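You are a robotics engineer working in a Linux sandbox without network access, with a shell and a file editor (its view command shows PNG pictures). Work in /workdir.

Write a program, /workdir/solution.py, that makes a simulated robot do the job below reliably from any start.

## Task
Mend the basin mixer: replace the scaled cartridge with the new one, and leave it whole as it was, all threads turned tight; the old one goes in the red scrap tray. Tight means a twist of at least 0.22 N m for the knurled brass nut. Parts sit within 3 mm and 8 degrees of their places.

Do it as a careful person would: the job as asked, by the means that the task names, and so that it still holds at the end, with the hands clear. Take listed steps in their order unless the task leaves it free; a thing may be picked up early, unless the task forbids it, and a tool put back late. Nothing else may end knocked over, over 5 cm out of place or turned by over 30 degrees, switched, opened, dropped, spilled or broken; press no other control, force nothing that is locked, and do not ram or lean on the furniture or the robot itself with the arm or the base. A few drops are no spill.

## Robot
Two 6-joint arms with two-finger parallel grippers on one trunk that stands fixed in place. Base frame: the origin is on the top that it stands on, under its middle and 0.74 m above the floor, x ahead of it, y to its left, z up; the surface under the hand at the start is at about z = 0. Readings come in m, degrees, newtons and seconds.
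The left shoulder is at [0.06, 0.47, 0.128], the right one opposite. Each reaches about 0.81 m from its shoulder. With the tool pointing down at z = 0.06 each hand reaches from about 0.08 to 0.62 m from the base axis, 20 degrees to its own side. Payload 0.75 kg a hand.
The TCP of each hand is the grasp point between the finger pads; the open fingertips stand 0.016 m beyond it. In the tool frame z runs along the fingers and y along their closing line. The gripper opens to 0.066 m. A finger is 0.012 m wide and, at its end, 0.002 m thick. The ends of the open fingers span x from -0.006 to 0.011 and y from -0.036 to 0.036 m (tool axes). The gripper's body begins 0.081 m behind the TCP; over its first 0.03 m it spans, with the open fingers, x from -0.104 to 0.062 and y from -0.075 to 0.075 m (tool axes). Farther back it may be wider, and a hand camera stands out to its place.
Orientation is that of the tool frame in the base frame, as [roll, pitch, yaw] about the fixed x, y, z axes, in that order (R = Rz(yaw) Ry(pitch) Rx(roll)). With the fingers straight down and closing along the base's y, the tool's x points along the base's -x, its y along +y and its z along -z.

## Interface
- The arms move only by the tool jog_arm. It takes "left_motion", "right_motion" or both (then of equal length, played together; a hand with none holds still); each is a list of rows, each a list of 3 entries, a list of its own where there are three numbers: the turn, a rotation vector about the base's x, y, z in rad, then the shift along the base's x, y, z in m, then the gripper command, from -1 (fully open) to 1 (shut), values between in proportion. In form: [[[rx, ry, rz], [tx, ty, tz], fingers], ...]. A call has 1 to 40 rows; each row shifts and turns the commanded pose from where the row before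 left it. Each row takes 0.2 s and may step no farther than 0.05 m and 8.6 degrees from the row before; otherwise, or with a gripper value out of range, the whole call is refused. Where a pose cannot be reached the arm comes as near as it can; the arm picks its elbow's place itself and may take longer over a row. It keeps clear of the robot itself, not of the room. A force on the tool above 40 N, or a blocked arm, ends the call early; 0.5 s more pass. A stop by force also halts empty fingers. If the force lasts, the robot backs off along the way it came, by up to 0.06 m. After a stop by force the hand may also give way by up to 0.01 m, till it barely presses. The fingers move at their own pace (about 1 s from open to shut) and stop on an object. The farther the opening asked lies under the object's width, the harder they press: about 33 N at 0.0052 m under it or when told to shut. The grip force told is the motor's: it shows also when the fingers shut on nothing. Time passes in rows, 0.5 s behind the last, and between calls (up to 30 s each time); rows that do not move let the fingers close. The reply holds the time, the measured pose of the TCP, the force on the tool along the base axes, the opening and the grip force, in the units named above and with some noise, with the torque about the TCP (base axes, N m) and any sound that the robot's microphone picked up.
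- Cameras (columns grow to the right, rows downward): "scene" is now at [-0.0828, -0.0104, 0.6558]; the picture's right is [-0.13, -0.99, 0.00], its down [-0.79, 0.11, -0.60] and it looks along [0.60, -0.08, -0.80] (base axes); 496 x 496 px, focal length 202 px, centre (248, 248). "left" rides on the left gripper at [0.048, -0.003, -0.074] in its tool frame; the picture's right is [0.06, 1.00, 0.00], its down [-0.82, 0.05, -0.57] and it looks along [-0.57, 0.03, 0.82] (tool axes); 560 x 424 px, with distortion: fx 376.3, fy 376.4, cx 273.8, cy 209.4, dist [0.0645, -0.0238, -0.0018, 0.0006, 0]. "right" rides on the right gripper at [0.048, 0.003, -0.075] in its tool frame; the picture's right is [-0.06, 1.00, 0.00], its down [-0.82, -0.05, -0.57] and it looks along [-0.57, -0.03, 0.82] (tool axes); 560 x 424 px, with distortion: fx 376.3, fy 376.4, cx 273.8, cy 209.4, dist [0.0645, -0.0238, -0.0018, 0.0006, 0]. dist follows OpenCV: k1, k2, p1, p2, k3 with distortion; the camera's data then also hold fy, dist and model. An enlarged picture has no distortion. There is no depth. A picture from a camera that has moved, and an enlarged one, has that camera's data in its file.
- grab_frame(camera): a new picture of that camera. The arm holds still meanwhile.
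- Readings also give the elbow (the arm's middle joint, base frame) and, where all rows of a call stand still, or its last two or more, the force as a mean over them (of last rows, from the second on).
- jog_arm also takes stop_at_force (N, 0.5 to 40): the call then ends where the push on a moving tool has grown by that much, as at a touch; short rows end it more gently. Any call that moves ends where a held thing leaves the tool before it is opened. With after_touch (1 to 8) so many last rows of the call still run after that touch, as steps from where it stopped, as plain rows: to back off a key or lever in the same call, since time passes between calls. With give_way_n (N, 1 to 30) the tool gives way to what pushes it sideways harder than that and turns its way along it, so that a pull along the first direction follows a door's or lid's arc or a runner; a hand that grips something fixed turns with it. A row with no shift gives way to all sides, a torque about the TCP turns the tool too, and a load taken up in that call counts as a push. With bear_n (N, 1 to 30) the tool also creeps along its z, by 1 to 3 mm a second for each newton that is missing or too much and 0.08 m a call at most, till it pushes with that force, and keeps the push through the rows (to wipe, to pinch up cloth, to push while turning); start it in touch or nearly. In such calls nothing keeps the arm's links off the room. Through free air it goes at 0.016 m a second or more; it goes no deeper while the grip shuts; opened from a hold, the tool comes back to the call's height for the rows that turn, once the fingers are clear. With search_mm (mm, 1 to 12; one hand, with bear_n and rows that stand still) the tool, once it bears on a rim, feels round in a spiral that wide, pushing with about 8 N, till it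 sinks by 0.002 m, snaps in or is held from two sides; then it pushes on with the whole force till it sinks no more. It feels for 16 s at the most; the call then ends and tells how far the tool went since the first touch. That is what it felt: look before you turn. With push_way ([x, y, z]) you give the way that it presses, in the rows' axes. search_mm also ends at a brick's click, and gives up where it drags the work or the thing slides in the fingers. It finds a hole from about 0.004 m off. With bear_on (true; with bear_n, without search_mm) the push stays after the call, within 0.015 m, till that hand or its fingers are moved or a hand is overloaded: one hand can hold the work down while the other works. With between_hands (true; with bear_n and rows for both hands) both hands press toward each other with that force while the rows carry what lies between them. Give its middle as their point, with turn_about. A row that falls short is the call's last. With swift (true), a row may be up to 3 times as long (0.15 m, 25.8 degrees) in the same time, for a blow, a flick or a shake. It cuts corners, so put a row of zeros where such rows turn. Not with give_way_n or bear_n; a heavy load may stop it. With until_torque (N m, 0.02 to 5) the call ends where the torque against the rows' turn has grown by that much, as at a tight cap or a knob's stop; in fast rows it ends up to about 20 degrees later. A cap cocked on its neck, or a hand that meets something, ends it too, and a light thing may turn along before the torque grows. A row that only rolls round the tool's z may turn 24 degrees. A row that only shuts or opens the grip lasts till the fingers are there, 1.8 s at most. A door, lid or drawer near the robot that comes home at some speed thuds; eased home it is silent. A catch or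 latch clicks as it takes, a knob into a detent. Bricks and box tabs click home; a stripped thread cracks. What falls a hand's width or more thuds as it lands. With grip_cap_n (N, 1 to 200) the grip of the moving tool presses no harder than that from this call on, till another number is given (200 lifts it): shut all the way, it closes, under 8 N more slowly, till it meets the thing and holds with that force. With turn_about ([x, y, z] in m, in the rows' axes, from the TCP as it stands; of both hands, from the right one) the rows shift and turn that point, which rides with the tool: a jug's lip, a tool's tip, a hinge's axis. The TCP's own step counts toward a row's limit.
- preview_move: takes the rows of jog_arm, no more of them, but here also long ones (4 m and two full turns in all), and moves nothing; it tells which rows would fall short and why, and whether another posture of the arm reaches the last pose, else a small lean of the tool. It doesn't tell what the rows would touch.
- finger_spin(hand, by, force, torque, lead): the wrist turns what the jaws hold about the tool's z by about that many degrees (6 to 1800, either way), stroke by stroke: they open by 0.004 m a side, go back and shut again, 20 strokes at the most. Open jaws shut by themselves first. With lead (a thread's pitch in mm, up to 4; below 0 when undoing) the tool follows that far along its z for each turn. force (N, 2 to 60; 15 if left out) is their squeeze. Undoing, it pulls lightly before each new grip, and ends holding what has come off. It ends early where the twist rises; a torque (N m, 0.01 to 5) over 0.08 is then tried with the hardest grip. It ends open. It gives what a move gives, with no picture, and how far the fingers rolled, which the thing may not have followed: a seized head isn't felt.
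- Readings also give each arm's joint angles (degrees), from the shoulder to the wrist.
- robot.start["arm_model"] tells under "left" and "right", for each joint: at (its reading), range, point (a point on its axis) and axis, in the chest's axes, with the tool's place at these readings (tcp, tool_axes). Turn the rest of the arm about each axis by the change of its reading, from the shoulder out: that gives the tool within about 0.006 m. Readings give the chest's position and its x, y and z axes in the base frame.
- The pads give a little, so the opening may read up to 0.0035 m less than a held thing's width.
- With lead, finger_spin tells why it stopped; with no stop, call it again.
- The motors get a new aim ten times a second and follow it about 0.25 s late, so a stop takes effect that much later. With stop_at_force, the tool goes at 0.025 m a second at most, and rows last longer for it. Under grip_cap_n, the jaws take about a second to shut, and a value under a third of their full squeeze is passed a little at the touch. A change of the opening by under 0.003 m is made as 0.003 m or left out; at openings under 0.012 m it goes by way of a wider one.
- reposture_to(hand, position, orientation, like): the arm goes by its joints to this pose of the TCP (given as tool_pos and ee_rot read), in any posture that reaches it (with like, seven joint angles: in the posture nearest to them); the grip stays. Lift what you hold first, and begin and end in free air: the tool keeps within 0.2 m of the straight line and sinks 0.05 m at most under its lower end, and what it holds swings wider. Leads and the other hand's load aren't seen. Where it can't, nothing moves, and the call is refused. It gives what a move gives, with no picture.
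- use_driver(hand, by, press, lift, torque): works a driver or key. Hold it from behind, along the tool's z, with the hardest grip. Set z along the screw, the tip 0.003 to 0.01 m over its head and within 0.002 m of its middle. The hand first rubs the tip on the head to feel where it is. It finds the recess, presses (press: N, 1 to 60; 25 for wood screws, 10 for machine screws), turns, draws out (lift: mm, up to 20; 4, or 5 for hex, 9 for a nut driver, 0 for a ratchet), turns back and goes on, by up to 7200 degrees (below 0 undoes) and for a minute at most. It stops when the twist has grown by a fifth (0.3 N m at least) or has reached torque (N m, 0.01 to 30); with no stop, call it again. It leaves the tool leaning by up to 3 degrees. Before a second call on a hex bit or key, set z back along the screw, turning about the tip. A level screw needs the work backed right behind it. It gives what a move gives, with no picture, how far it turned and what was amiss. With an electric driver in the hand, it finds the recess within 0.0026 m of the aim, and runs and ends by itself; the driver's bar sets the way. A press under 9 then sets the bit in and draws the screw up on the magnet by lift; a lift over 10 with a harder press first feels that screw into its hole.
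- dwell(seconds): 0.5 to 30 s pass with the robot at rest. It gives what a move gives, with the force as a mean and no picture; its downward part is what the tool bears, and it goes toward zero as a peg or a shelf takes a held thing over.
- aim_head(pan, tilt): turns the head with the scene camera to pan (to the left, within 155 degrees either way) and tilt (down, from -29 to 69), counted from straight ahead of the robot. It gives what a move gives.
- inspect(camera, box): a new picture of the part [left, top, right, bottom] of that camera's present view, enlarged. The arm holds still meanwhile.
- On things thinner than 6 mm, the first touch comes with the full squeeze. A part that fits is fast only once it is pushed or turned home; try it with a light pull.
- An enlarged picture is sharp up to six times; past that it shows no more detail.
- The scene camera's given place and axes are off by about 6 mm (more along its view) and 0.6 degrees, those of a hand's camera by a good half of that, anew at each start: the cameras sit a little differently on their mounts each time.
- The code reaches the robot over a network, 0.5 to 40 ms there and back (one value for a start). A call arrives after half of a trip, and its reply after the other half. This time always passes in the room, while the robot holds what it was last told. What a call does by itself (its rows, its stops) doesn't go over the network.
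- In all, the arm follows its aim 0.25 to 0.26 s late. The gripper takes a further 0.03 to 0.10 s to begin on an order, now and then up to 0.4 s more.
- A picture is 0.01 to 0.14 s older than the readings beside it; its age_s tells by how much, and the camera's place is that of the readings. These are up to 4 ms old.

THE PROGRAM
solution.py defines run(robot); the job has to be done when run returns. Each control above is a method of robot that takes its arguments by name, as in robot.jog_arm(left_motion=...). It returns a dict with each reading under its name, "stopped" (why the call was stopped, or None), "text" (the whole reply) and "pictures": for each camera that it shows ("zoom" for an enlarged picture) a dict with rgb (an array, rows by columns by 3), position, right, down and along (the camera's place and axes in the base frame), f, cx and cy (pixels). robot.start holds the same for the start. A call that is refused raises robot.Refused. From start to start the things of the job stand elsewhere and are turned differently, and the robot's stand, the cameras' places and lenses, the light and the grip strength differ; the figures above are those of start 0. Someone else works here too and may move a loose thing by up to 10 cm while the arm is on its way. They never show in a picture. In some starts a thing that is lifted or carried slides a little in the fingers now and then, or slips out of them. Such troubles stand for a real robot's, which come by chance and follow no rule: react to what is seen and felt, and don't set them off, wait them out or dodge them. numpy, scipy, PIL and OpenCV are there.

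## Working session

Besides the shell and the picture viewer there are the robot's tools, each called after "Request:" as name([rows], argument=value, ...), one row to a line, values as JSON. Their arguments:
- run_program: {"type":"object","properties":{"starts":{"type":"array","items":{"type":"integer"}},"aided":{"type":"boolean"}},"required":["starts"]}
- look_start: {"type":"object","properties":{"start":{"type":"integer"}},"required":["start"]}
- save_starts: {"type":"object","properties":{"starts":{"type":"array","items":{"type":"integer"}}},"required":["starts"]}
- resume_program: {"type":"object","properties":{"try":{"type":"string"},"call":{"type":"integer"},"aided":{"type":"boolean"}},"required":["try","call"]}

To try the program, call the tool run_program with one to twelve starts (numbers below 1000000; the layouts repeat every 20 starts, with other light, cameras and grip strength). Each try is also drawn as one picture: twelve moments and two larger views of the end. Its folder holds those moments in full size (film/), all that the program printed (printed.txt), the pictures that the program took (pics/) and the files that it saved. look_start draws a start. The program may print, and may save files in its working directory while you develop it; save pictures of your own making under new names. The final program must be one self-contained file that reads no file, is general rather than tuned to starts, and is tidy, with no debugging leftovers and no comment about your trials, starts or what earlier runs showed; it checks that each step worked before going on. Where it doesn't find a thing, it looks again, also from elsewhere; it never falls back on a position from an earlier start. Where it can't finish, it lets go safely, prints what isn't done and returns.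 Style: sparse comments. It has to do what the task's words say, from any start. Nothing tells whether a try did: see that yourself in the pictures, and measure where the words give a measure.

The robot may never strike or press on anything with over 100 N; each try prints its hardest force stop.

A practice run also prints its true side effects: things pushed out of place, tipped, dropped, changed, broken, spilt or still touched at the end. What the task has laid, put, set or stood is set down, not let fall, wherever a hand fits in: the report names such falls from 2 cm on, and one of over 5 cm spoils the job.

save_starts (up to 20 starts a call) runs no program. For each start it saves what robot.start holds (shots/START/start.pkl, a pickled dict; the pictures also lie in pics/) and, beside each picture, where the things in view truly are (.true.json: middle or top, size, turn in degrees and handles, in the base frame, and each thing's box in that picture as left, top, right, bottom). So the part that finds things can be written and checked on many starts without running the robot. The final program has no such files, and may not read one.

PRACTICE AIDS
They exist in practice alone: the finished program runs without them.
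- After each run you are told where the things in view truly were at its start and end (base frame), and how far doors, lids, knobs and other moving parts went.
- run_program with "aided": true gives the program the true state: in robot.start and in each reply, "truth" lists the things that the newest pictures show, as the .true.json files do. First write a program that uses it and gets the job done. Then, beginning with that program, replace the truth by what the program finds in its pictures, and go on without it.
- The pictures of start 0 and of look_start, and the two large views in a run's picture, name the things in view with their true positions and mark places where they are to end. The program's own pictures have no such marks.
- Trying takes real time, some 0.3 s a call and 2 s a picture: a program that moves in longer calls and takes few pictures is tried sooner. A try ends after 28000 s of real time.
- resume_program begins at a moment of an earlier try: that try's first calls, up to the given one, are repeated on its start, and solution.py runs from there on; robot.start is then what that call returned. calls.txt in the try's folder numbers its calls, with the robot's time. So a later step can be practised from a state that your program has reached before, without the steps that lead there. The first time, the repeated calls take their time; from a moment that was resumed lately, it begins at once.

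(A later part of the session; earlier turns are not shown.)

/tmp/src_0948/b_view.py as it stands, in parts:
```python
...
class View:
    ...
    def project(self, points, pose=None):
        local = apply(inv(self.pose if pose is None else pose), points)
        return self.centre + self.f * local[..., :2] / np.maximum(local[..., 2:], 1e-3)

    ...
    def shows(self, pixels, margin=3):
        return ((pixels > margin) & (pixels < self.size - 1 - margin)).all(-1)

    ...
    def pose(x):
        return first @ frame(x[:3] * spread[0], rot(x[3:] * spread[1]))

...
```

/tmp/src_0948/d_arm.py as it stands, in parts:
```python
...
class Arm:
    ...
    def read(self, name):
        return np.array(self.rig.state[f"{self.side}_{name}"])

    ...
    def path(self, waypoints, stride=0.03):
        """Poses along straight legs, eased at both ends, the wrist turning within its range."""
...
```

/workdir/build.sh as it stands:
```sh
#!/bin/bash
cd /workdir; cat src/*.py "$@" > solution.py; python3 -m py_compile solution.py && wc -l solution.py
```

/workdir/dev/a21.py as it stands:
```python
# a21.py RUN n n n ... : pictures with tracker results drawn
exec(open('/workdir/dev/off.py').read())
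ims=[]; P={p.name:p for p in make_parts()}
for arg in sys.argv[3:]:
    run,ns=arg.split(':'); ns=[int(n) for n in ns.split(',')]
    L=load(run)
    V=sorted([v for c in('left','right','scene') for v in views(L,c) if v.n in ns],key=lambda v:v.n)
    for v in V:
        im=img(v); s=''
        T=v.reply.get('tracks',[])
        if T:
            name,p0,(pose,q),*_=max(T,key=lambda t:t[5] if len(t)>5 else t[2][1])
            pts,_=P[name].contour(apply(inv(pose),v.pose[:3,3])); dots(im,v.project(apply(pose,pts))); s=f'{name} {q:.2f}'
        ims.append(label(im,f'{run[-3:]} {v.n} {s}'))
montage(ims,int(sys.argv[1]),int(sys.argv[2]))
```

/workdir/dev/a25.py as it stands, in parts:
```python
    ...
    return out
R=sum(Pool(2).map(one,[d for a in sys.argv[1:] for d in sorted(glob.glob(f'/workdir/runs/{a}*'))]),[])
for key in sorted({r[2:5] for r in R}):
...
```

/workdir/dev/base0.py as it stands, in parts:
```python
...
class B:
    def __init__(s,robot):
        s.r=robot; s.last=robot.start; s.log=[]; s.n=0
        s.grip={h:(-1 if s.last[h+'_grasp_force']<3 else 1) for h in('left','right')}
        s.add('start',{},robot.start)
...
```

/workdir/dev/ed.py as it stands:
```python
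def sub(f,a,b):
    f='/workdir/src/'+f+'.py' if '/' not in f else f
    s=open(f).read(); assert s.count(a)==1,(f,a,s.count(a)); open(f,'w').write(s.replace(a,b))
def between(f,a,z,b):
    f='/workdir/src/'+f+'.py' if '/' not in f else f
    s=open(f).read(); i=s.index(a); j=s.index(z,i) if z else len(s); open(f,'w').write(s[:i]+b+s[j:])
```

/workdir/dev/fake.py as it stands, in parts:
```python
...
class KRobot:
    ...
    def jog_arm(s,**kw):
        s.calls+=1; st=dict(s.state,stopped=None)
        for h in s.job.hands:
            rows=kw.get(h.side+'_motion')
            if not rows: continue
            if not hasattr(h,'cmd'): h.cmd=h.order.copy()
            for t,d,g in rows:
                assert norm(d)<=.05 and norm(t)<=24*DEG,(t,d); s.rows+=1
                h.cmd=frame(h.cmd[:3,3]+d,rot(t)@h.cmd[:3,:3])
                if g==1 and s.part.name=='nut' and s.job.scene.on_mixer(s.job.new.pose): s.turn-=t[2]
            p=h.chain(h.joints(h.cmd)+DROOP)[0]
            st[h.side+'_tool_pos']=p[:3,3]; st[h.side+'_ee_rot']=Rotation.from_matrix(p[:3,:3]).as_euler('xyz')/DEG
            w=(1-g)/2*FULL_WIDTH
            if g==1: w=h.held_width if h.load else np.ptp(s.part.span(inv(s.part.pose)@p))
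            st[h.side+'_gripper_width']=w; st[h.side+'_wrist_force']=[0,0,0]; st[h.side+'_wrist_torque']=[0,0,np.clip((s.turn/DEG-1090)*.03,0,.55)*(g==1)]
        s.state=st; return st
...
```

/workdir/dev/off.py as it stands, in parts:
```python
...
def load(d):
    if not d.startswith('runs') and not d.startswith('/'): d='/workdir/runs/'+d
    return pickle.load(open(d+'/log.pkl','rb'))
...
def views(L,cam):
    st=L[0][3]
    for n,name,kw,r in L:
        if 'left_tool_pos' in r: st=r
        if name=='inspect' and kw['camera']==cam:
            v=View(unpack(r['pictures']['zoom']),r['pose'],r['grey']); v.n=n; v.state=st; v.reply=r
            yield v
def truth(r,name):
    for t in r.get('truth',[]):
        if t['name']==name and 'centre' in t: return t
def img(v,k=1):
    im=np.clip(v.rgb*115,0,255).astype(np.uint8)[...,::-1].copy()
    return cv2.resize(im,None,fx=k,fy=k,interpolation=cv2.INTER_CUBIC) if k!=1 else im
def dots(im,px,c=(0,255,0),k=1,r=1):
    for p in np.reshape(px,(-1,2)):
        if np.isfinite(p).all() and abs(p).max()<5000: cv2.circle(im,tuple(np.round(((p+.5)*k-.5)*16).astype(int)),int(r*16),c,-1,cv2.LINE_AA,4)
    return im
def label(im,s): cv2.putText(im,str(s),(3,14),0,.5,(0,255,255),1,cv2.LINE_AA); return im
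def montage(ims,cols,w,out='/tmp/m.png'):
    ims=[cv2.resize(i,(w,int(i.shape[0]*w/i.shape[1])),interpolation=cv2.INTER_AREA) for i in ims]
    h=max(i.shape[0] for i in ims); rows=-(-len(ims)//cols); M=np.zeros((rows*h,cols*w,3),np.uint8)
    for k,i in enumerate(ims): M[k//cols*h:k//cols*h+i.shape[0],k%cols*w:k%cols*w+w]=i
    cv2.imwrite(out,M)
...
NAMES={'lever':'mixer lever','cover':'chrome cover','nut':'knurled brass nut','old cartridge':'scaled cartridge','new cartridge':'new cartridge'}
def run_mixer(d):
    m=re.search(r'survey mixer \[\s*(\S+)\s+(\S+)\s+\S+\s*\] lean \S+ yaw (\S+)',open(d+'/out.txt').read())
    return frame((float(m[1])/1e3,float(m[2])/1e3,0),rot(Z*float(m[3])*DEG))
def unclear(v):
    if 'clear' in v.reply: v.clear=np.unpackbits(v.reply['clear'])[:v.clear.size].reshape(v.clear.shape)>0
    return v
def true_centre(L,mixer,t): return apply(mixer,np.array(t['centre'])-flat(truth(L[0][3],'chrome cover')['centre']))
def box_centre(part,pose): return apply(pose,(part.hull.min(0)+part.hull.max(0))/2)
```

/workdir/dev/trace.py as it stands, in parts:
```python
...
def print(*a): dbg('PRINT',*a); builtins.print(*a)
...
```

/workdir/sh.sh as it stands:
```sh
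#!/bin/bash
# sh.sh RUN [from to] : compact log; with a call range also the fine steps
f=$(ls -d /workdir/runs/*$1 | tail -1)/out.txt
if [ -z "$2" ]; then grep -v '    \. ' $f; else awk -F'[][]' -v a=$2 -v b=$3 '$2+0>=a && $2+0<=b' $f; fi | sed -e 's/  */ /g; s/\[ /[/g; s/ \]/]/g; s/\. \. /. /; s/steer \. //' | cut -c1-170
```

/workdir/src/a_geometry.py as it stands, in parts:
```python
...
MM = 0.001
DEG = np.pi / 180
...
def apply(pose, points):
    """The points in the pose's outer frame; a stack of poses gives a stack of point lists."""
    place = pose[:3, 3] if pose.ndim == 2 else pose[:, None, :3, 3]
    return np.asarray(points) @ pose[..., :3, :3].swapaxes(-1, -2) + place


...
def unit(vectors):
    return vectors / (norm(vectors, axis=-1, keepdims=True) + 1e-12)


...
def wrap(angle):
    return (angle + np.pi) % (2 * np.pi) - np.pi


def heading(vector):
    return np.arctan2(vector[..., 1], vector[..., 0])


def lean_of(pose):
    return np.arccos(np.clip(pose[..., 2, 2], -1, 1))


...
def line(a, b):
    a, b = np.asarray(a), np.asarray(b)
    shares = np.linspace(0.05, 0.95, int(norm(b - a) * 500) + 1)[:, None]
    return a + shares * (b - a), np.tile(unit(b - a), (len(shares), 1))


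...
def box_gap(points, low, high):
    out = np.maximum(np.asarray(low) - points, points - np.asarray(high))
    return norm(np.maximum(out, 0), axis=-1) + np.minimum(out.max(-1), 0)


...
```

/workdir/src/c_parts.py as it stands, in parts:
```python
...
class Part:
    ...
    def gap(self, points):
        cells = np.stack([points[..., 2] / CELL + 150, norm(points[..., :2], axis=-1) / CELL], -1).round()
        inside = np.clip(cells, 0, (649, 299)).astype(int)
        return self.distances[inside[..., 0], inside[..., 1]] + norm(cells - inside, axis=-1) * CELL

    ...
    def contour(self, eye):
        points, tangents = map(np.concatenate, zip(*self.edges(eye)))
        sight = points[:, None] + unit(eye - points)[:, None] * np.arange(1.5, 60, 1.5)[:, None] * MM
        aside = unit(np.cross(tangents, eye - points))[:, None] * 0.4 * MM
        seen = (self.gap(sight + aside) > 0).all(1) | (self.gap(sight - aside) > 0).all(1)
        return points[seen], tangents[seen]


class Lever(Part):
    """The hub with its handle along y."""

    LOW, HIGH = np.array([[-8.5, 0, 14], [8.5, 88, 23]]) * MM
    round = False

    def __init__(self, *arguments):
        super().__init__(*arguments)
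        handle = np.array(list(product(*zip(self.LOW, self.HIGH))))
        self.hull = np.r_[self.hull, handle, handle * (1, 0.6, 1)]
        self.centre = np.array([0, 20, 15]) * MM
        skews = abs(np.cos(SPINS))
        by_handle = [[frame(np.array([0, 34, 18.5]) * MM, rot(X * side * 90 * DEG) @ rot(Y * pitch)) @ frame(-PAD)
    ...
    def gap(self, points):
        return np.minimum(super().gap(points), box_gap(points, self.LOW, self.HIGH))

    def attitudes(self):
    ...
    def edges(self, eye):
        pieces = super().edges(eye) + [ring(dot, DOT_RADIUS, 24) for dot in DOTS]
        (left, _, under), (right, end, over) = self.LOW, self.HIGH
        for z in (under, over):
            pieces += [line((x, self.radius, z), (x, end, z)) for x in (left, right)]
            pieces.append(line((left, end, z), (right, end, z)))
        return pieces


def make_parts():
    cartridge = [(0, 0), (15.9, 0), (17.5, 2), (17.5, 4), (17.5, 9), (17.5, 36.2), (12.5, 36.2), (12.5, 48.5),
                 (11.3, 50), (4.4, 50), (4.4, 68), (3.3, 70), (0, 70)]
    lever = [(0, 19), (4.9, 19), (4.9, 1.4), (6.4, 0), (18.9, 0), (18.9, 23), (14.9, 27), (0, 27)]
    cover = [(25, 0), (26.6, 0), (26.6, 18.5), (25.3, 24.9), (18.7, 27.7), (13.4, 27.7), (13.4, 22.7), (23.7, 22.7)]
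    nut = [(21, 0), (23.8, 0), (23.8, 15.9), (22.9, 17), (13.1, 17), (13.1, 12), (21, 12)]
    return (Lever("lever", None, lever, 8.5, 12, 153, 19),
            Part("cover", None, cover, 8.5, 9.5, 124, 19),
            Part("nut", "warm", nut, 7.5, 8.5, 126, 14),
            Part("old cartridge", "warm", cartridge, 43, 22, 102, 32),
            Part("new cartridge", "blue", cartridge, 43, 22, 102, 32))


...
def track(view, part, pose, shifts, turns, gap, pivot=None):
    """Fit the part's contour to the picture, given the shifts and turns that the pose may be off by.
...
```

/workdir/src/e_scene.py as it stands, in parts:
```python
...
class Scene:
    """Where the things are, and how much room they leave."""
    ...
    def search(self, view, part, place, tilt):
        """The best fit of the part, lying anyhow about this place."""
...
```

```bash
cd /workdir; cat > dev/a29.py <<'E'
# re-run search on given views and draw: a29.py run:n ...
exec(open('/workdir/dev/off.py').read())
ims=[]
for arg in sys.argv[1:]:
    d,n=arg.split(':'); d='/workdir/runs/'+d; n=int(n)
    L=load(d); sc=Scene(None); sc.mixer=run_mixer(d); P={p.name:p for p in sc.parts}; txt=open(d+'/out.txt').read()
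    S={int(m[1]):np.array(m[2].split(),float)/1e3 for m in re.finditer(r'\[(\d+)\] search \[([^\]]*)\]',txt)}
    v=unclear([v for c in('left','right','scene') for v in views(L[:1]+L[n:n+1],c)][0]); part=P[v.reply['tracks'][0][0]]
    f=sc.search(v,part,S[n],4*DEG); t=truth(v.reply,NAMES[part.name]); print(S[n],true_centre(L,sc.mixer,t),f[1:],f.pose is not None and (box_centre(part,f.pose),lean_of(f.pose)/DEG))
    im=img(v)
    if f.pose is not None: dots(im,v.project(apply(f.pose,part.contour(apply(inv(f.pose),v.pose[:3,3]))[0])))
    ims.append(label(im,arg))
montage(ims,len(ims),496)
E
python3 dev/a29.py 020_start130:49 022_start165:245 022_start165:309
```

```text
[0.299 0.208 0.036] [0.3251 0.2135 0.035 ] (np.float64(0.7935405357554671), np.float64(0.0962902810065118)) (array([0.3032, 0.2004, 0.0693]), np.float64(5.850613973749023))
[0.321 0.108 0.14 ] [0.3212 0.1421 0.167 ] (np.float64(0.787763897705707), np.float64(0.31010790820080136)) (array([0.3211, 0.1419, 0.1659]), np.float64(1.8414936787204197))
[0.217 0.254 0.   ] [0.2193 0.2433 0.014 ] (np.float64(0.6689513928919811), np.float64(0.10669223654155241)) (array([0.2313, 0.2806, 0.0262]), np.float64(104.11717751496812))
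```

View /tmp/m.png

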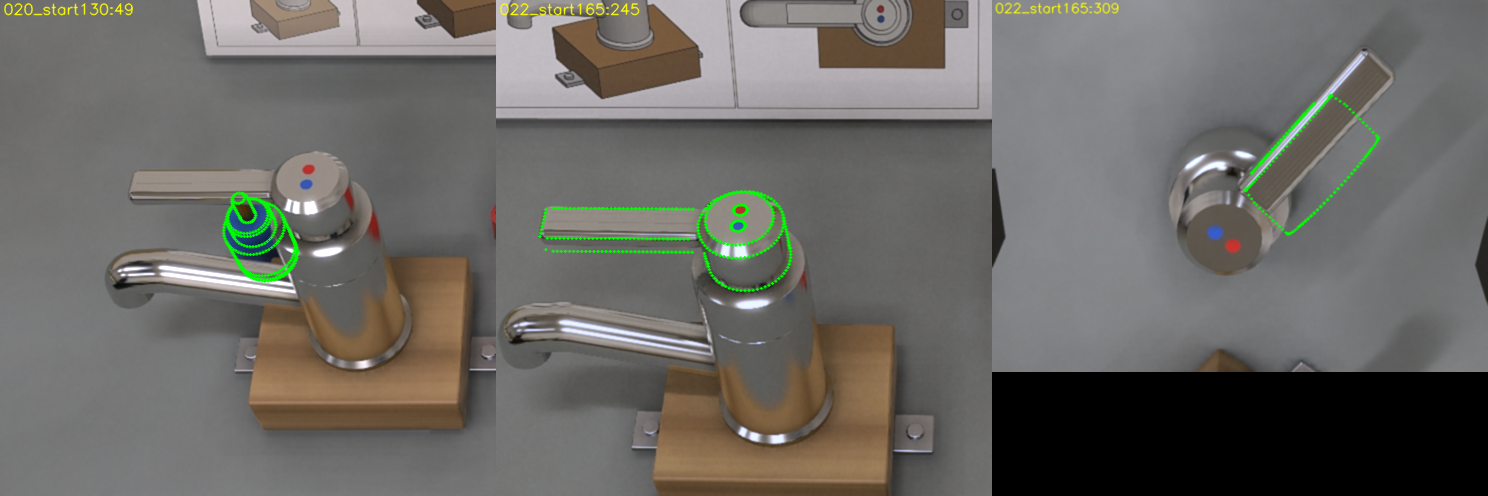

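```bash
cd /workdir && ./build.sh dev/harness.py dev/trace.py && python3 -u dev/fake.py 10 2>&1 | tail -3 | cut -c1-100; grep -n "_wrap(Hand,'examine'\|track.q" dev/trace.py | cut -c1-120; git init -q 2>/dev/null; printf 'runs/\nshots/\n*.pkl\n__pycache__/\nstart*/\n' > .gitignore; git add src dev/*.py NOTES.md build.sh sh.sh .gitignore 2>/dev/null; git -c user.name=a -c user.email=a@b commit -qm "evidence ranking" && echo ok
```

```text
1762 solution.py
10 [5, 8] 371 1363 6s L:lev(0.25,0.17)t0r30 L:cov(0.25,0.15)t0r-59 L:nut(0.25,0.15)t0r15 L:old(0.25,
31:    r=_track(view,part,pose,*a,**k); track.q=r[1]; Logged.log[view.n][3].setdefault('tracks',[]).append((part.name,po
37:_wrap(Hand,'examine',lambda s,r,part: f'q={track.q:.2f} {_ps(part.pose)} {_truth(s.scene,part)}')
38:_wrap(Hand,'feel',lambda s,r: f'q={track.q:.2f} hold={(s.hold[:3,3]*1e3).round(1)} {_ps(s.pose@s.hold)} {_truth(s.scebash: git: command not found
```

Request:
run_program(starts=[220,221,222,223,224,225,226,227,228,229,230,231], aided=true)

```text
start 220: the program ran to its end; ended at 759 s after 649 calls; force stops 0; side effects: none; picture: runs/026_start220/film.png
truly, at the start (base frame, m): new cartridge middle [0.222, 0.197, 0.035], turned 33.0 degrees; chrome cover middle [0.305, 0.1, 0.138], turned -90.0 degrees; mixer lever middle [0.305, 0.135, 0.167], turned -90.0 degrees; red scrap tray top [0.325, -0.084, 0.004], turned 122.0 degrees; mixer leaflet middle [0.592, 0.207, 0.133], turned -75.0 degrees; red scrap tray middle [0.325, -0.084, 0.014], turned 122.0 degrees
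truly, at the end (base frame, m): chrome cover middle [0.305, 0.101, 0.138], turned -73.0 degrees; mixer lever middle [0.305, 0.135, 0.167], turned -90.0 degrees; scaled cartridge middle [0.316, -0.067, 0.039], turned -91.0 degrees; red scrap tray top [0.325, -0.084, 0.004], turned 122.0 degrees
The lever: it slipped out of the fingers; trying again.
The mixer is mended.

start 221: the program ran to its end; ended at 715 s after 622 calls; force stops 0; side effects: none; picture: runs/026_start221/film.png
truly, at the start (base frame, m): new cartridge middle [0.224, -0.046, 0.035], turned -108.0 degrees; chrome cover middle [0.255, 0.1, 0.138], turned -90.0 degrees; mixer lever middle [0.255, 0.134, 0.167], turned -90.0 degrees; red scrap tray top [0.317, -0.141, 0.004], turned 6.0 degrees; red scrap tray middle [0.317, -0.141, 0.014], turned 6.0 degrees; mixer leaflet middle [0.595, 0.071, 0.133], turned -72.0 degrees
truly, at the end (base frame, m): chrome cover middle [0.255, 0.1, 0.138], turned -90.0 degrees; mixer lever middle [0.255, 0.134, 0.167], turned -90.0 degrees; scaled cartridge middle [0.335, -0.14, 0.039], turned -90.0 degrees; red scrap tray top [0.317, -0.141, 0.004], turned 6.0 degrees
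The mixer is mended.

start 222: the program ran to its end; ended at 820 s after 693 calls; force stops 0; side effects: none; picture: runs/026_start222/film.png
truly, at the start (base frame, m): new cartridge middle [0.141, -0.145, 0.035], turned -60.0 degrees; chrome cover middle [0.305, 0.05, 0.138], turned -90.0 degrees; mixer lever middle [0.305, 0.084, 0.167], turned -90.0 degrees; red scrap tray top [0.37, -0.125, 0.004], turned 111.0 degrees; red scrap tray middle [0.37, -0.125, 0.014], turned 111.0 degrees; mixer leaflet middle [0.605, -0.032, 0.133], turned -79.0 degrees
truly, at the end (base frame, m): chrome cover middle [0.305, 0.05, 0.138], turned -90.0 degrees; mixer lever middle [0.302, 0.084, 0.167], turned -85.0 degrees; scaled cartridge middle [0.363, -0.107, 0.039], turned -90.0 degrees; red scrap tray top [0.37, -0.125, 0.004], turned 111.0 degrees
The nut: it slipped out of the fingers; trying again.
The nut: it slipped out of the fingers; trying again.
The mixer is mended.

start 223: the program ran to its end; ended at 736 s after 631 calls; force stops 0; side effects: none; picture: runs/026_start223/film.png
truly, at the start (base frame, m): new cartridge middle [0.166, -0.062, 0.035], turned 51.0 degrees; chrome cover middle [0.305, 0.1, 0.138], turned -90.0 degrees; mixer lever middle [0.305, 0.134, 0.167], turned -90.0 degrees; red scrap tray top [0.354, -0.111, 0.004], turned -179.0 degrees; red scrap tray middle [0.354, -0.111, 0.014], turned -179.0 degrees; mixer leaflet middle [0.627, 0.039, 0.133], turned -108.0 degrees
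truly, at the end (base frame, m): chrome cover middle [0.305, 0.1, 0.138], turned -90.0 degrees; mixer lever middle [0.304, 0.134, 0.167], turned -88.0 degrees; scaled cartridge middle [0.333, -0.114, 0.039], turned -92.0 degrees
The mixer is mended.

start 224: the program ran to its end; ended at 692 s after 615 calls; force stops 0; side effects: none; picture: runs/026_start224/film.png
truly, at the start (base frame, m): new cartridge middle [0.321, -0.055, 0.035], turned 108.0 degrees; chrome cover middle [0.205, 0.1, 0.138], turned -90.0 degrees; mixer lever middle [0.205, 0.134, 0.167], turned -90.0 degrees; red scrap tray top [0.296, -0.193, 0.004], turned -87.0 degrees; red scrap tray middle [0.296, -0.193, 0.014], turned -87.0 degrees; mixer leaflet middle [0.527, 0.071, 0.133], turned -108.0 degrees
truly, at the end (base frame, m): new cartridge middle [0.205, 0.1, 0.137], turned 108.0 degrees; chrome cover middle [0.205, 0.1, 0.138], turned -90.0 degrees; mixer lever middle [0.205, 0.134, 0.167], turned -90.0 degrees; scaled cartridge middle [0.294, -0.179, 0.039], turned -90.0 degrees; red scrap tray top [0.296, -0.193, 0.004], turned -87.0 degrees; red scrap tray middle [0.296, -0.193, 0.014], turned -87.0 degrees
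The mixer is mended.

start 225: the program ran to its end; ended at 699 s after 579 calls; force stops 0; side effects: none; picture: runs/026_start225/film.png
truly, at the start (base frame, m): new cartridge middle [0.238, -0.097, 0.035], turned -151.0 degrees; chrome cover middle [0.305, 0.1, 0.138], turned -90.0 degrees; mixer lever middle [0.305, 0.134, 0.167], turned -90.0 degrees; red scrap tray top [0.429, -0.086, 0.004], turned -7.0 degrees; red scrap tray middle [0.429, -0.086, 0.014], turned -7.0 degrees; mixer leaflet middle [0.629, 0.199, 0.133], turned -89.0 degrees
truly, at the end (base frame, m): chrome cover middle [0.304, 0.1, 0.138], turned -87.0 degrees; mixer lever middle [0.305, 0.134, 0.167], turned -90.0 degrees; scaled cartridge middle [0.41, -0.086, 0.039], turned -92.0 degrees; red scrap tray top [0.429, -0.086, 0.004], turned -7.0 degrees
The mixer is mended.

start 226: the program ran to its end; ended at 772 s after 682 calls; force stops 0; side effects: none; picture: runs/026_start226/film.png
truly, at the start (base frame, m): new cartridge middle [0.242, -0.127, 0.035], turned 173.0 degrees; chrome cover middle [0.255, 0.05, 0.138], turned -90.0 degrees; mixer lever middle [0.255, 0.084, 0.167], turned -90.0 degrees; red scrap tray top [0.127, -0.015, 0.004], turned 94.0 degrees; mixer leaflet middle [0.516, -0.078, 0.133], turned -109.0 degrees; red scrap tray middle [0.127, -0.015, 0.014], turned 94.0 degrees
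truly, at the end (base frame, m): chrome cover middle [0.254, 0.05, 0.138], turned -90.0 degrees; mixer lever middle [0.255, 0.084, 0.167], turned -90.0 degrees; scaled cartridge middle [0.128, -0.036, 0.039], turned -89.0 degrees; red scrap tray top [0.127, -0.015, 0.004], turned 94.0 degrees
The mixer is mended.

start 227: the program ran to its end; ended at 828 s after 662 calls; force stops 0; side effects: none; picture: runs/026_start227/film.png
truly, at the start (base frame, m): new cartridge middle [0.17, -0.193, 0.035], turned 16.0 degrees; chrome cover middle [0.305, 0.1, 0.138], turned -90.0 degrees; mixer lever middle [0.305, 0.135, 0.167], turned -90.0 degrees; red scrap tray top [0.393, -0.067, 0.004], turned 84.0 degrees; red scrap tray middle [0.393, -0.067, 0.014], turned 84.0 degrees; mixer leaflet middle [0.668, 0.108, 0.133], turned -93.0 degrees
truly, at the end (base frame, m): chrome cover middle [0.305, 0.099, 0.138], turned -89.0 degrees; mixer lever middle [0.304, 0.134, 0.167], turned -88.0 degrees; scaled cartridge middle [0.395, -0.047, 0.039], turned 3.0 degrees; red scrap tray top [0.393, -0.067, 0.004], turned 84.0 degrees
The lever: it slipped out of the fingers; trying again.
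The nut: it slipped out of the fingers; trying again.
The mixer is mended.

start 228: the program ran to its end; ended at 714 s after 634 calls; force stops 0; side effects: none; picture: runs/026_start228/film.png
truly, at the start (base frame, m): new cartridge middle [0.133, 0.015, 0.035], turned -48.0 degrees; chrome cover middle [0.155, 0.15, 0.138], turned -90.0 degrees; mixer lever middle [0.155, 0.185, 0.167], turned -90.0 degrees; red scrap tray top [0.198, -0.118, 0.004], turned -80.0 degrees
truly, at the end (base frame, m): chrome cover middle [0.155, 0.151, 0.138], turned -89.0 degrees; mixer lever middle [0.153, 0.184, 0.167], turned -87.0 degrees; scaled cartridge middle [0.195, -0.098, 0.039], turned -87.0 degrees; red scrap tray top [0.198, -0.118, 0.004], turned -80.0 degrees
The nut: it slipped out of the fingers; trying again.
The mixer is mended.

start 229: the program ran to its end; ended at 745 s after 647 calls; force stops 0; side effects: none; picture: runs/026_start229/film.png
truly, at the start (base frame, m): new cartridge middle [0.148, 0.006, 0.035], turned -120.0 degrees; chrome cover middle [0.255, 0.1, 0.138], turned -90.0 degrees; mixer lever middle [0.255, 0.135, 0.167], turned -90.0 degrees; red scrap tray top [0.292, -0.121, 0.004], turned -65.0 degrees; mixer leaflet middle [0.528, -0.01, 0.133], turned -89.0 degrees
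truly, at the end (base frame, m): chrome cover middle [0.255, 0.1, 0.138], turned -90.0 degrees; mixer lever middle [0.255, 0.135, 0.167], turned -90.0 degrees; scaled cartridge middle [0.283, -0.103, 0.039], turned -93.0 degrees; red scrap tray top [0.292, -0.121, 0.004], turned -65.0 degrees
The mixer is mended.

start 230: the program ran to its end; ended at 797 s after 657 calls; force stops 0; side effects: none; picture: runs/026_start230/film.png
truly, at the start (base frame, m): new cartridge middle [0.324, 0.224, 0.035], turned -108.0 degrees; chrome cover middle [0.255, 0.15, 0.138], turned -90.0 degrees; mixer lever middle [0.255, 0.185, 0.167], turned -90.0 degrees; red scrap tray top [0.354, 0.002, 0.004], turned -115.0 degrees; mixer leaflet middle [0.591, 0.08, 0.133], turned -90.0 degrees
truly, at the end (base frame, m): new cartridge middle [0.255, 0.15, 0.137], turned -123.0 degrees; chrome cover middle [0.255, 0.151, 0.138], turned -94.0 degrees; mixer lever middle [0.253, 0.184, 0.167], turned -87.0 degrees; scaled cartridge middle [0.347, -0.013, 0.039], turned -92.0 degrees; red scrap tray top [0.354, 0.002, 0.004], turned -115.0 degrees
The lever: it slipped out of the fingers; trying again.
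The lever: it slipped out of the fingers; trying again.
The mixer is mended.

start 231: the program ran to its end; ended at 730 s after 638 calls; force stops 0; side effects: none; picture: runs/026_start231/film.png
truly, at the start (base frame, m): new cartridge middle [0.21, -0.139, 0.035], turned -61.0 degrees; chrome cover middle [0.305, 0.15, 0.138], turned -90.0 degrees; mixer lever middle [0.305, 0.184, 0.167], turned -90.0 degrees; red scrap tray top [0.474, -0.111, 0.004], turned -64.0 degrees; red scrap tray middle [0.474, -0.111, 0.014], turned -64.0 degrees; mixer leaflet middle [0.63, 0.25, 0.133], turned -76.0 degrees
truly, at the end (base frame, m): chrome cover middle [0.304, 0.15, 0.138], turned -91.0 degrees; mixer lever middle [0.305, 0.184, 0.167], turned -91.0 degrees; scaled cartridge middle [0.482, -0.13, 0.039], turned -90.0 degrees; red scrap tray top [0.474, -0.111, 0.004], turned -64.0 degrees
The mixer is mended.
```

```bash
cd /workdir && mkdir -p bak && cp -r src bak/src_026; python3 dev/stat.py 026 | sed 's/: it slipped out of the fingers/ SLIP/g'; for r in 222 228 230; do echo == $r; ./sh.sh 026_start$r | sed -n '/fit lever/,$p' | grep -E "feel|examine|press|snap|limit=(20|32|6) " | sed 's/pad=[^]]*\]//; s/hold=[^]]*\]//' | tail -9 | cut -c1-150; done
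```

```text
220 calls 649 pull -12 -6 -19 push 13 8 13 20 T 0.48 minq 0.83e@215 0.88f@254 | 76:lever SLIP
221 calls 622 pull -19 -4 -13 push 13 13 12 21 T 0.42 minq 0.8e@227 0.81f@256 | 602:press
222 calls 693 pull -23 -6 -21 push 11 10 11 22 T 0.49 minq 0.81f@241 0.83e@220 | 385:nut SLIP 409:nut SLIP 662:press
223 calls 631 pull -20 -4 -14 push 13 11 11 25 T 0.51 minq 0.86f@245 0.87f@290 | 607:press
224 calls 615 pull -18 -4 -16 push 14 11 10 25 T 0.43 minq 0.85e@211 0.88f@239 | 589:press
225 calls 579 pull -11 -5 -17 push 14 11 12 18 T 0.45 minq 0.54f@249 0.88e@262 |
226 calls 682 pull -20 -6 -19 push 14 9 11 26 T 0.42 minq 0.84e@232 0.86f@265 | 651:press
227 calls 662 pull -22 -4 -19 push 12 11 13 24 T 0.48 minq 0.9e@87 0.9f@240 | 78:lever SLIP 199:nut SLIP 634:press
228 calls 634 pull -18 -4 -18 push 12 13 12 28 T 0.49 minq 0.81e@262 0.81f@297 | 201:nut SLIP 609:press
229 calls 647 pull -20 -3 -14 push 12 9 8 25 T 0.42 minq 0.85f@255 0.85f@306 | 622:press
230 calls 657 pull -20 -4 -14 push 12 8 11 23 T 0.46 minq 0.88f@112 0.89e@213 | 81:lever SLIP 518:lever SLIP 635:press
231 calls 638 pull -13 -4 -18 push 10 8 8 17 T 0.51 minq 0.85f@256 0.89f@77 |
== 222
[628] feel q=0.93  [301.5 47.4 188.7] lean 0.3 yaw -5.0 TRUE c=[301.2 81.9 202.] foot=0.188 tilt=1 yaw=-90.0 
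[644] advance left=4.8 limit=6 F=[3.5 -5. 7.9] Tz=0.03 w=36.9  tilt=0.6 load=[301.5 44.8 153.8] lean 0.3 yaw 0.3 
[656] advance left=0.2 limit=20 F=[-0.8 0.1 19.7] Tz=0.05 w=37.2  tilt=2.0 load=[302.1 43.4 150.4] lean 2.3 yaw 0.3 
[662] examine q=0.95 [301. 44.2 154.3] lean 2.9 yaw 4.8 TRUE c=[298.2 79.9 167.] foot=0.151 tilt=3 yaw=-86.0 
[662] > press lever
[675] advance left=0.5 limit=6 F=[2.1 -5.5 2.7] Tz=0.01 w=0.0  tilt=1.7 
[684] HEARD snap
[684] advance left=27.2 limit=32 F=[-0.1 0.5 22.2] Tz=0.03 w=0.0  tilt=1.4 
[690] examine q=0.97 [301.3 44.8 152.8] lean 0.1 yaw 5.6 TRUE c=[298.2 78.9 167.] foot=0.153 tilt=0 yaw=-85.0 
== 228
[583] feel q=0.97  [154.3 155.9 190.] lean 0.3 yaw -0.1 TRUE c=[154.4 190.5 204.] foot=0.19 tilt=0 yaw=-90.0 
[598] advance left=5.0 limit=6 F=[0.1 2.6 8.6] Tz=0.03 w=37.0  tilt=9.3 load=[154.4 151.4 154.] lean 0.3 yaw 0.4 
[604] advance left=-0.2 limit=20 F=[-2.7 4.4 18.5] Tz=-0.04 w=37.1  tilt=10.6 load=[154.8 149.4 150.3] lean 1.1 yaw 0.5 
[609] examine q=0.98 [154.6 151.4 155.3] lean 4.1 yaw 2.7 TRUE c=[152.4 186.5 166.] foot=0.148 tilt=4 yaw=-87.0 
[609] > press lever
[621] advance left=-0.1 limit=6 F=[0.4 -0.5 1.8] Tz=-0.01 w=0.0  tilt=7.9 
[626] HEARD snap
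[626] advance left=28.3 limit=32 F=[-1.8 5.9 28.1] Tz=-0.01 w=0.0  tilt=9.5 
[631] examine q=0.98 [154.5 151.3 152.8] lean 0.3 yaw 3.0 TRUE c=[152.4 185.5 167.] foot=0.153 tilt=0 yaw=-87.0 
== 230
[607] feel q=0.96  [253.3 159. 191.8] lean 1.1 yaw -3.7 TRUE c=[253.9 193.3 206.] foot=0.192 tilt=1 yaw=-90.0 
[624] advance left=4.8 limit=6 F=[0.2 -0.8 11.7] Tz=0.01 w=37.1  tilt=2.7 load=[251.8 156.7 153.8] lean 0.6 yaw -0.6 
[630] advance left=0.5 limit=20 F=[-2.3 3. 19.9] Tz=0.0 w=37.1  tilt=3.8 load=[252.2 155.3 150.8] lean 1.8 yaw -0.6 
[635] examine q=0.97 [251.8 157. 155.2] lean 3.9 yaw 3.1 TRUE c=[249.9 192.3 166.] foot=0.148 tilt=5 yaw=-87.0 
[635] > press lever
[644] advance left=0.5 limit=6 F=[0.3 -0.7 1.6] Tz=0.01 w=0.0  tilt=1.4 
[649] HEARD snap
[649] advance left=26.9 limit=32 F=[-3.1 3.6 23.3] Tz=0.0 w=0.0  tilt=2.4 
[654] examine q=0.98 [252.1 156.8 152.6] lean 0.3 yaw 3.4 TRUE c=[249.9 191.3 167.] foot=0.153 tilt=0 yaw=-87.0 
```

```bash
cd /workdir && for r in 220 221 222 223 224 225 226 227 228 229 230 231; do echo -n "$r: "; ./sh.sh 026_start$r | sed -n '/fit lever/,$p' | grep -E "feel|examine" | sed -E 's/^\[([0-9]+)\] (.).* yaw ([-0-9.]+) TRUE.*yaw=([-0-9.]+).*/\1\2 \3\/\4/' | tr '\n' ' '; echo; done; python3 dev/a21.py 3 560 026_start222:628 026_start230:607 026_start228:583 026_start225:249 026_start221:227,256
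```

```text
220: 534e 168.1/77.0 560f -6.1/-96.0 591e -5.5/-96.0 594e -6.8/-96.0 614f 1.0/-89.0 646e 0.5/-90.0 
221: 555e -0.8/-90.0 576f 1.3/-89.0 602e 0.5/-90.0 619e 0.3/-90.0 
222: 607e -0.7/-91.0 628f -5.0/-90.0 662e 4.8/-86.0 690e 5.6/-85.0 
223: 553e -0.9/-90.0 577f -0.3/-90.0 607e 1.1/-89.0 628e 1.5/-88.0 
224: 546e -0.8/-90.0 563f 1.0/-89.0 589e 0.0/-90.0 612e 0.1/-90.0 
225: 531e -0.6/-90.0 549f 1.4/-89.0 576e 0.1/-90.0 
226: 588e -0.2/-90.0 616f -1.1/-90.0 651e -0.9/-90.0 679e -1.0/-90.0 
227: 545e 36.3/-53.0 567f 118.7/30.0 581e 121.7/33.0 584e 122.6/33.0 604f -0.9/-90.0 634e 0.2/-90.0 658e 2.0/-88.0 
228: 562e -0.6/-89.0 583f -0.1/-90.0 609e 2.7/-87.0 631e 3.0/-87.0 
229: 571e -0.0/-90.0 592f 1.1/-89.0 622e 0.6/-90.0 644e 0.1/-90.0 
230: 502e -4.7/-94.0 526e -1.3/-91.0 551f -4.1/-89.0 580e 5.8/-84.0 583e 5.7/-84.0 607f -3.7/-90.0 635e 3.1/-87.0 654e 3.4/-87.0 
231: 591e 0.4/-89.0 607f 0.2/-89.0 635e -0.9/-91.0 
```

View /tmp/m.png

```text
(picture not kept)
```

```bash
cd /workdir && cat > dev/a30.py <<'E'
exec(open('/workdir/dev/off.py').read())
ims=[]; P=make_parts()[0]
for d,n in (('026_start222',628),('026_start222',690),('025_start200',225),('025_start202',391),('025_start200',398),('026_start227',567)):
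    L=load(d); v=unclear([v for c in('left','right','scene') for v in views(L[:1]+L[n:n+1],c)][0])
    if 'tracks' in v.reply: pose=v.reply['tracks'][0][2][0]
    else: pose=max([f for r in pickle.load(open('dev/fits.pkl','rb')) if r['run']==d and r['n']==n for f in r['fits'] if f['good']],key=lambda f:f['q'])['pose']
    px=v.project(apply(pose,P.contour(apply(inv(pose),v.pose[:3,3]))[0])); im=dots(img(v,3),px,k=3,r=1.3)
    px=px[v.shows(px)]; c=(px.min(0)+px.max(0))/2*3; h=np.ptp(px,axis=0).max()*3/2+15
    ims.append(label(cv2.getRectSubPix(im,(int(2*h),int(2*h)),tuple(c)),n))
montage(ims,3,620)
E
python3 dev/a30.py
```

```text
(no output)
```

View /tmp/m.png

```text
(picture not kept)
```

```bash
cd /workdir && cat > /tmp/e.py <<'E'
exec(open('/workdir/dev/ed.py').read())
between('c_parts','        (left, _, under), (right, end, over)','def make_parts','''        (left, start, under), (right, end, over) = self.LOW + self.ROUNDING, self.HIGH - self.ROUNDING
        for z, up in ((under, -Z), (over, Z)):
            corners = np.array([(left, start, z), (left, end, z), (right, end, z), (right, start, z)])
            for a, b in zip(corners, corners[1:]):
                aside = unit(np.cross(b - a, eye - a))
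                outward = [way for way in (aside, -aside) if way @ up >= 0 and way @ np.cross(Z, b - a) >= 0]
                pieces += [line(a + way * self.ROUNDING, b + way * self.ROUNDING) for way in outward + [up]]
        return pieces


''')
sub('c_parts','''[[-8.5, 0, 14], [8.5, 88, 23]]) * MM
''','''[[-8.5, 17, 14], [8.5, 88, 23]]) * MM
    ROUNDING = 2.5 * MM
''')
sub('c_parts','''        return np.minimum(super().gap(points), box_gap(points, self.LOW, self.HIGH))
''','''        handle = box_gap(points, self.LOW + self.ROUNDING, self.HIGH - self.ROUNDING) - self.ROUNDING
        return np.minimum(super().gap(points), handle)
''')
E
python3 /tmp/e.py; cat > dev/a31.py <<'E'
exec(open('/workdir/dev/off.py').read())
import os
from multiprocessing import Pool
cv2.setNumThreads(1)
if not os.path.exists('dev/lev.pkl'):
    S=[]
    for d in sorted(glob.glob('/workdir/runs/02[036]_*')):
        L=load(d); M=run_mixer(d)
        for n,name,kw,r in L:
            if 'tracks' in r and r['tracks'][0][0]=='lever' and kw['camera']!='scene' and r['tracks'][0][2][1]>.75 and truth(r,'mixer lever'): S.append((d[-3:],M,L[:1]+L[n:n+1]))
    pickle.dump(S,open('dev/lev.pkl','wb'))
S=pickle.load(open('dev/lev.pkl','rb'))
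def one(a):
    i,(r,w,top)=a; Lever.ROUNDING=r*MM; Lever.LOW=np.array([-w,17,14])*MM; Lever.HIGH=np.array([w,88,top])*MM
    d,M,L=S[i]; sc=Scene(None); sc.mixer=M; v=unclear([v for c in('left','right') for v in views(L,c)][0])
    name,p0,(pose,q),a,b,*_=v.reply['tracks'][0]; f=track(v,sc.parts[0],p0,*a,sc.gap,*b); t=truth(v.reply,'mixer lever')
    e=lambda p: wrap(heading((inv(M)@p)[:,0])-(t['yaw']+90)*DEG)/DEG
    return e(pose),e(f.pose),f.quality,f.evidence,bool(b)
for par in eval(sys.argv[1]):
    I=list(range(0,len(S),int(sys.argv[2])))
    A=np.array(Pool(2).map(one,[(i,par) for i in I])); print(par,len(A),'old',np.percentile(abs(A[:,0]),[50,90,100]).round(1),'new',np.percentile(abs(A[:,1]),[50,90,100]).round(1),'q',np.percentile(A[:,2],[0,50]).round(2),'E',A[:,3].mean().round(4),[(S[I[k]][0],S[I[k]][2][1][0]) for k in np.flatnonzero(abs(A[:,1])>1.8)][:5])
E
export OMP_NUM_THREADS=1; time python3 dev/a31.py "[(2.5,8.5,23),(2,8.5,23),(3,8.5,23),(2.5,8,23),(2,8,23),(3,9,23),(2.5,9,23),(2.5,8.5,22.3),(2.5,8.5,23.7)]" 2
```

```text
(2.5, 8.5, 23) 75 old [0.4 1.1 5.2] new [0.6 1.1 1.5] q [0.82 0.96] E 0.3701 []
(2, 8.5, 23) 75 old [0.4 1.1 5.2] new [0.4 1.3 2.4] q [0.83 0.96] E 0.3543 [('130', 94), ('194', 72)]
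(3, 8.5, 23) 75 old [0.4 1.1 5.2] new [0.2 1.1 1.6] q [0.83 0.96] E 0.3518 []
(2.5, 8, 23) 75 old [0.4 1.1 5.2] new [0.3 1.4 2.1] q [0.85 0.95] E 0.352 [('221', 576), ('230', 502)]
(2, 8, 23) 75 old [0.4 1.1 5.2] new [0.7 1.2 1.8] q [0.85 0.96] E 0.3697 [('230', 502)]
(3, 9, 23) 75 old [0.4 1.1 5.2] new [0.5 0.8 1.3] q [0.76 0.96] E 0.3582 []
(2.5, 9, 23) 75 old [0.4 1.1 5.2] new [0.2 1.  3.7] q [0.82 0.96] E 0.3464 [('130', 94), ('194', 72), ('223', 87), ('225', 99), ('231', 92)]
(2.5, 8.5, 22.3) 75 old [0.4 1.1 5.2] new [0.7 1.2 1.5] q [0.82 0.96] E 0.371 []
(2.5, 8.5, 23.7) 75 old [0.4 1.1 5.2] new [0.7 1.  1.5] q [0.8  0.96] E 0.3676 []
real	5m7.395s
user	9m6.588s
sys	0m22.085s
```

```bash
cd /workdir && cat > dev/slips.py <<'E'
exec(open('/workdir/dev/off.py').read())
for d in [d for a in sys.argv[1:] for d in sorted(glob.glob(f'/workdir/runs/{a}*'))]:
    txt=open(d+'/out.txt').read()
    if 'slipped' not in txt: continue
    L=load(d)
    for m in re.finditer(r'\[(\d+)\] (?:PRINT The (.*): it slipped|STAGE failed it slipped)',txt):
        n=int(m[1]); _,name,kw,r=L[n]; side=list(kw)[0][:-7]; rows=kw[side+'_motion']; k=re.search(r'row (\d+)',str(r['stopped'])); k=int(k[1]) if k else len(rows)
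        prev=[x[3] for x in L[:n] if 'clock' in x[3] and side+'_gripper_width' in x[3]][-1]
        c=[int(x) for x in re.findall(r'\[(\d+)\] close_on',txt) if int(x)<n][-1]
        f=re.search(r'\] find .*?TRUE (.*?) yaw',txt[m.end():])
        print(d[-3:],n,m[2],f'row {k}/{len(rows)} v={norm(rows[k-1][1])*1e3:.0f} w={norm(rows[k-1][0])/DEG:.0f}','width',prev[side+'_gripper_width'],r[side+'_gripper_width'],'grip',prev[side+'_grasp_force'],'t',round(r['clock']-L[c][3]['clock'],1),'z',r[side+'_tool_pos'][2],f and re.sub(' +',' ',f[1]))
E
python3 dev/slips.py 020 022 025 026
```

```text
124 524 old cartridge row 6/8 v=25 w=0 width 0.0236 0.0 grip 33.4 t 8.0 z 0.1075 c=[197.6 -88.9 18. ] foot=-0.005 tilt=90
125 532 old cartridge row 7/8 v=25 w=0 width 0.0235 0.0 grip 32.1 t 8.4 z 0.1121 c=[ 468.7 -168.9 35. ] foot=0.0 tilt=0
127 80 lever row 7/14 v=21 w=0 width 0.0361 0.0 grip 33.0 t 8.8 z 0.1843 c=[125.2 228.5 13. ] foot=-0.003 tilt=178
127 192 nut row 2/2 v=4 w=0 width 0.0467 0.0209 grip 32.6 t 11.1 z 0.1927 c=[306.3 105.7 139. ] foot=0.13 tilt=0
127 221 nut row 7/19 v=0 w=16 width 0.0469 0.0 grip 33.0 t 2.2 z 0.151 c=[306.3 105.7 139. ] foot=0.13 tilt=0
127 621 old cartridge row 5/9 v=7 w=0 width 0.0236 0.0 grip 33.4 t 8.3 z 0.1085 c=[308.5 -70.3 35. ] foot=0.0 tilt=0
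129 627 old cartridge row 7/9 v=25 w=0 width 0.0235 0.0 grip 33.6 t 7.2 z 0.109 c=[ 217.6 -146. 18. ] foot=-0.007 tilt=90
216 335 None row 34/40 v=8 w=1 width 0.0467 0.0057 grip 32.8 t 20.5 z 0.1921 None
220 76 lever row 9/22 v=25 w=0 width 0.037 0.0 grip 33.2 t 9.1 z 0.2174 c=[148.9 166. 14. ] foot=0.0 tilt=0
222 385 nut row 6/15 v=28 w=6 width 0.0464 0.0008 grip 32.8 t 6.9 z 0.1189 c=[176.3 60.5 9. ] foot=0.0 tilt=0
222 409 nut row 11/15 v=6 w=0 width 0.0467 0.0 grip 33.0 t 8.8 z 0.205 c=[196.2 79.5 9. ] foot=0.0 tilt=0
227 78 lever row 19/19 v=4 w=0 width 0.0372 0.0238 grip 32.8 t 11.7 z 0.0516 c=[205.6 153.1 14. ] foot=0.0 tilt=0
227 199 nut row 1/1 v=0 w=0 width 0.0468 0.0184 grip 0.1 t 25.7 z 0.0485 c=[326.7 303.2 9. ] foot=0.0 tilt=0
228 201 nut row 2/2 v=4 w=0 width 0.0475 0.0121 grip 1.1 t 8.6 z 0.1717 c=[154.2 151.5 139. ] foot=0.13 tilt=0
230 81 lever row 1/1 v=0 w=0 width 0.0342 0.0 grip 1.1 t 13.0 z 0.0465 c=[102.8 248. 14. ] foot=0.0 tilt=0
230 518 lever row 6/15 v=29 w=1 width 0.0371 0.0 grip 27.9 t 6.4 z 0.1132 c=[ 99.8 242. 14. ] foot=0.0 tilt=0
```

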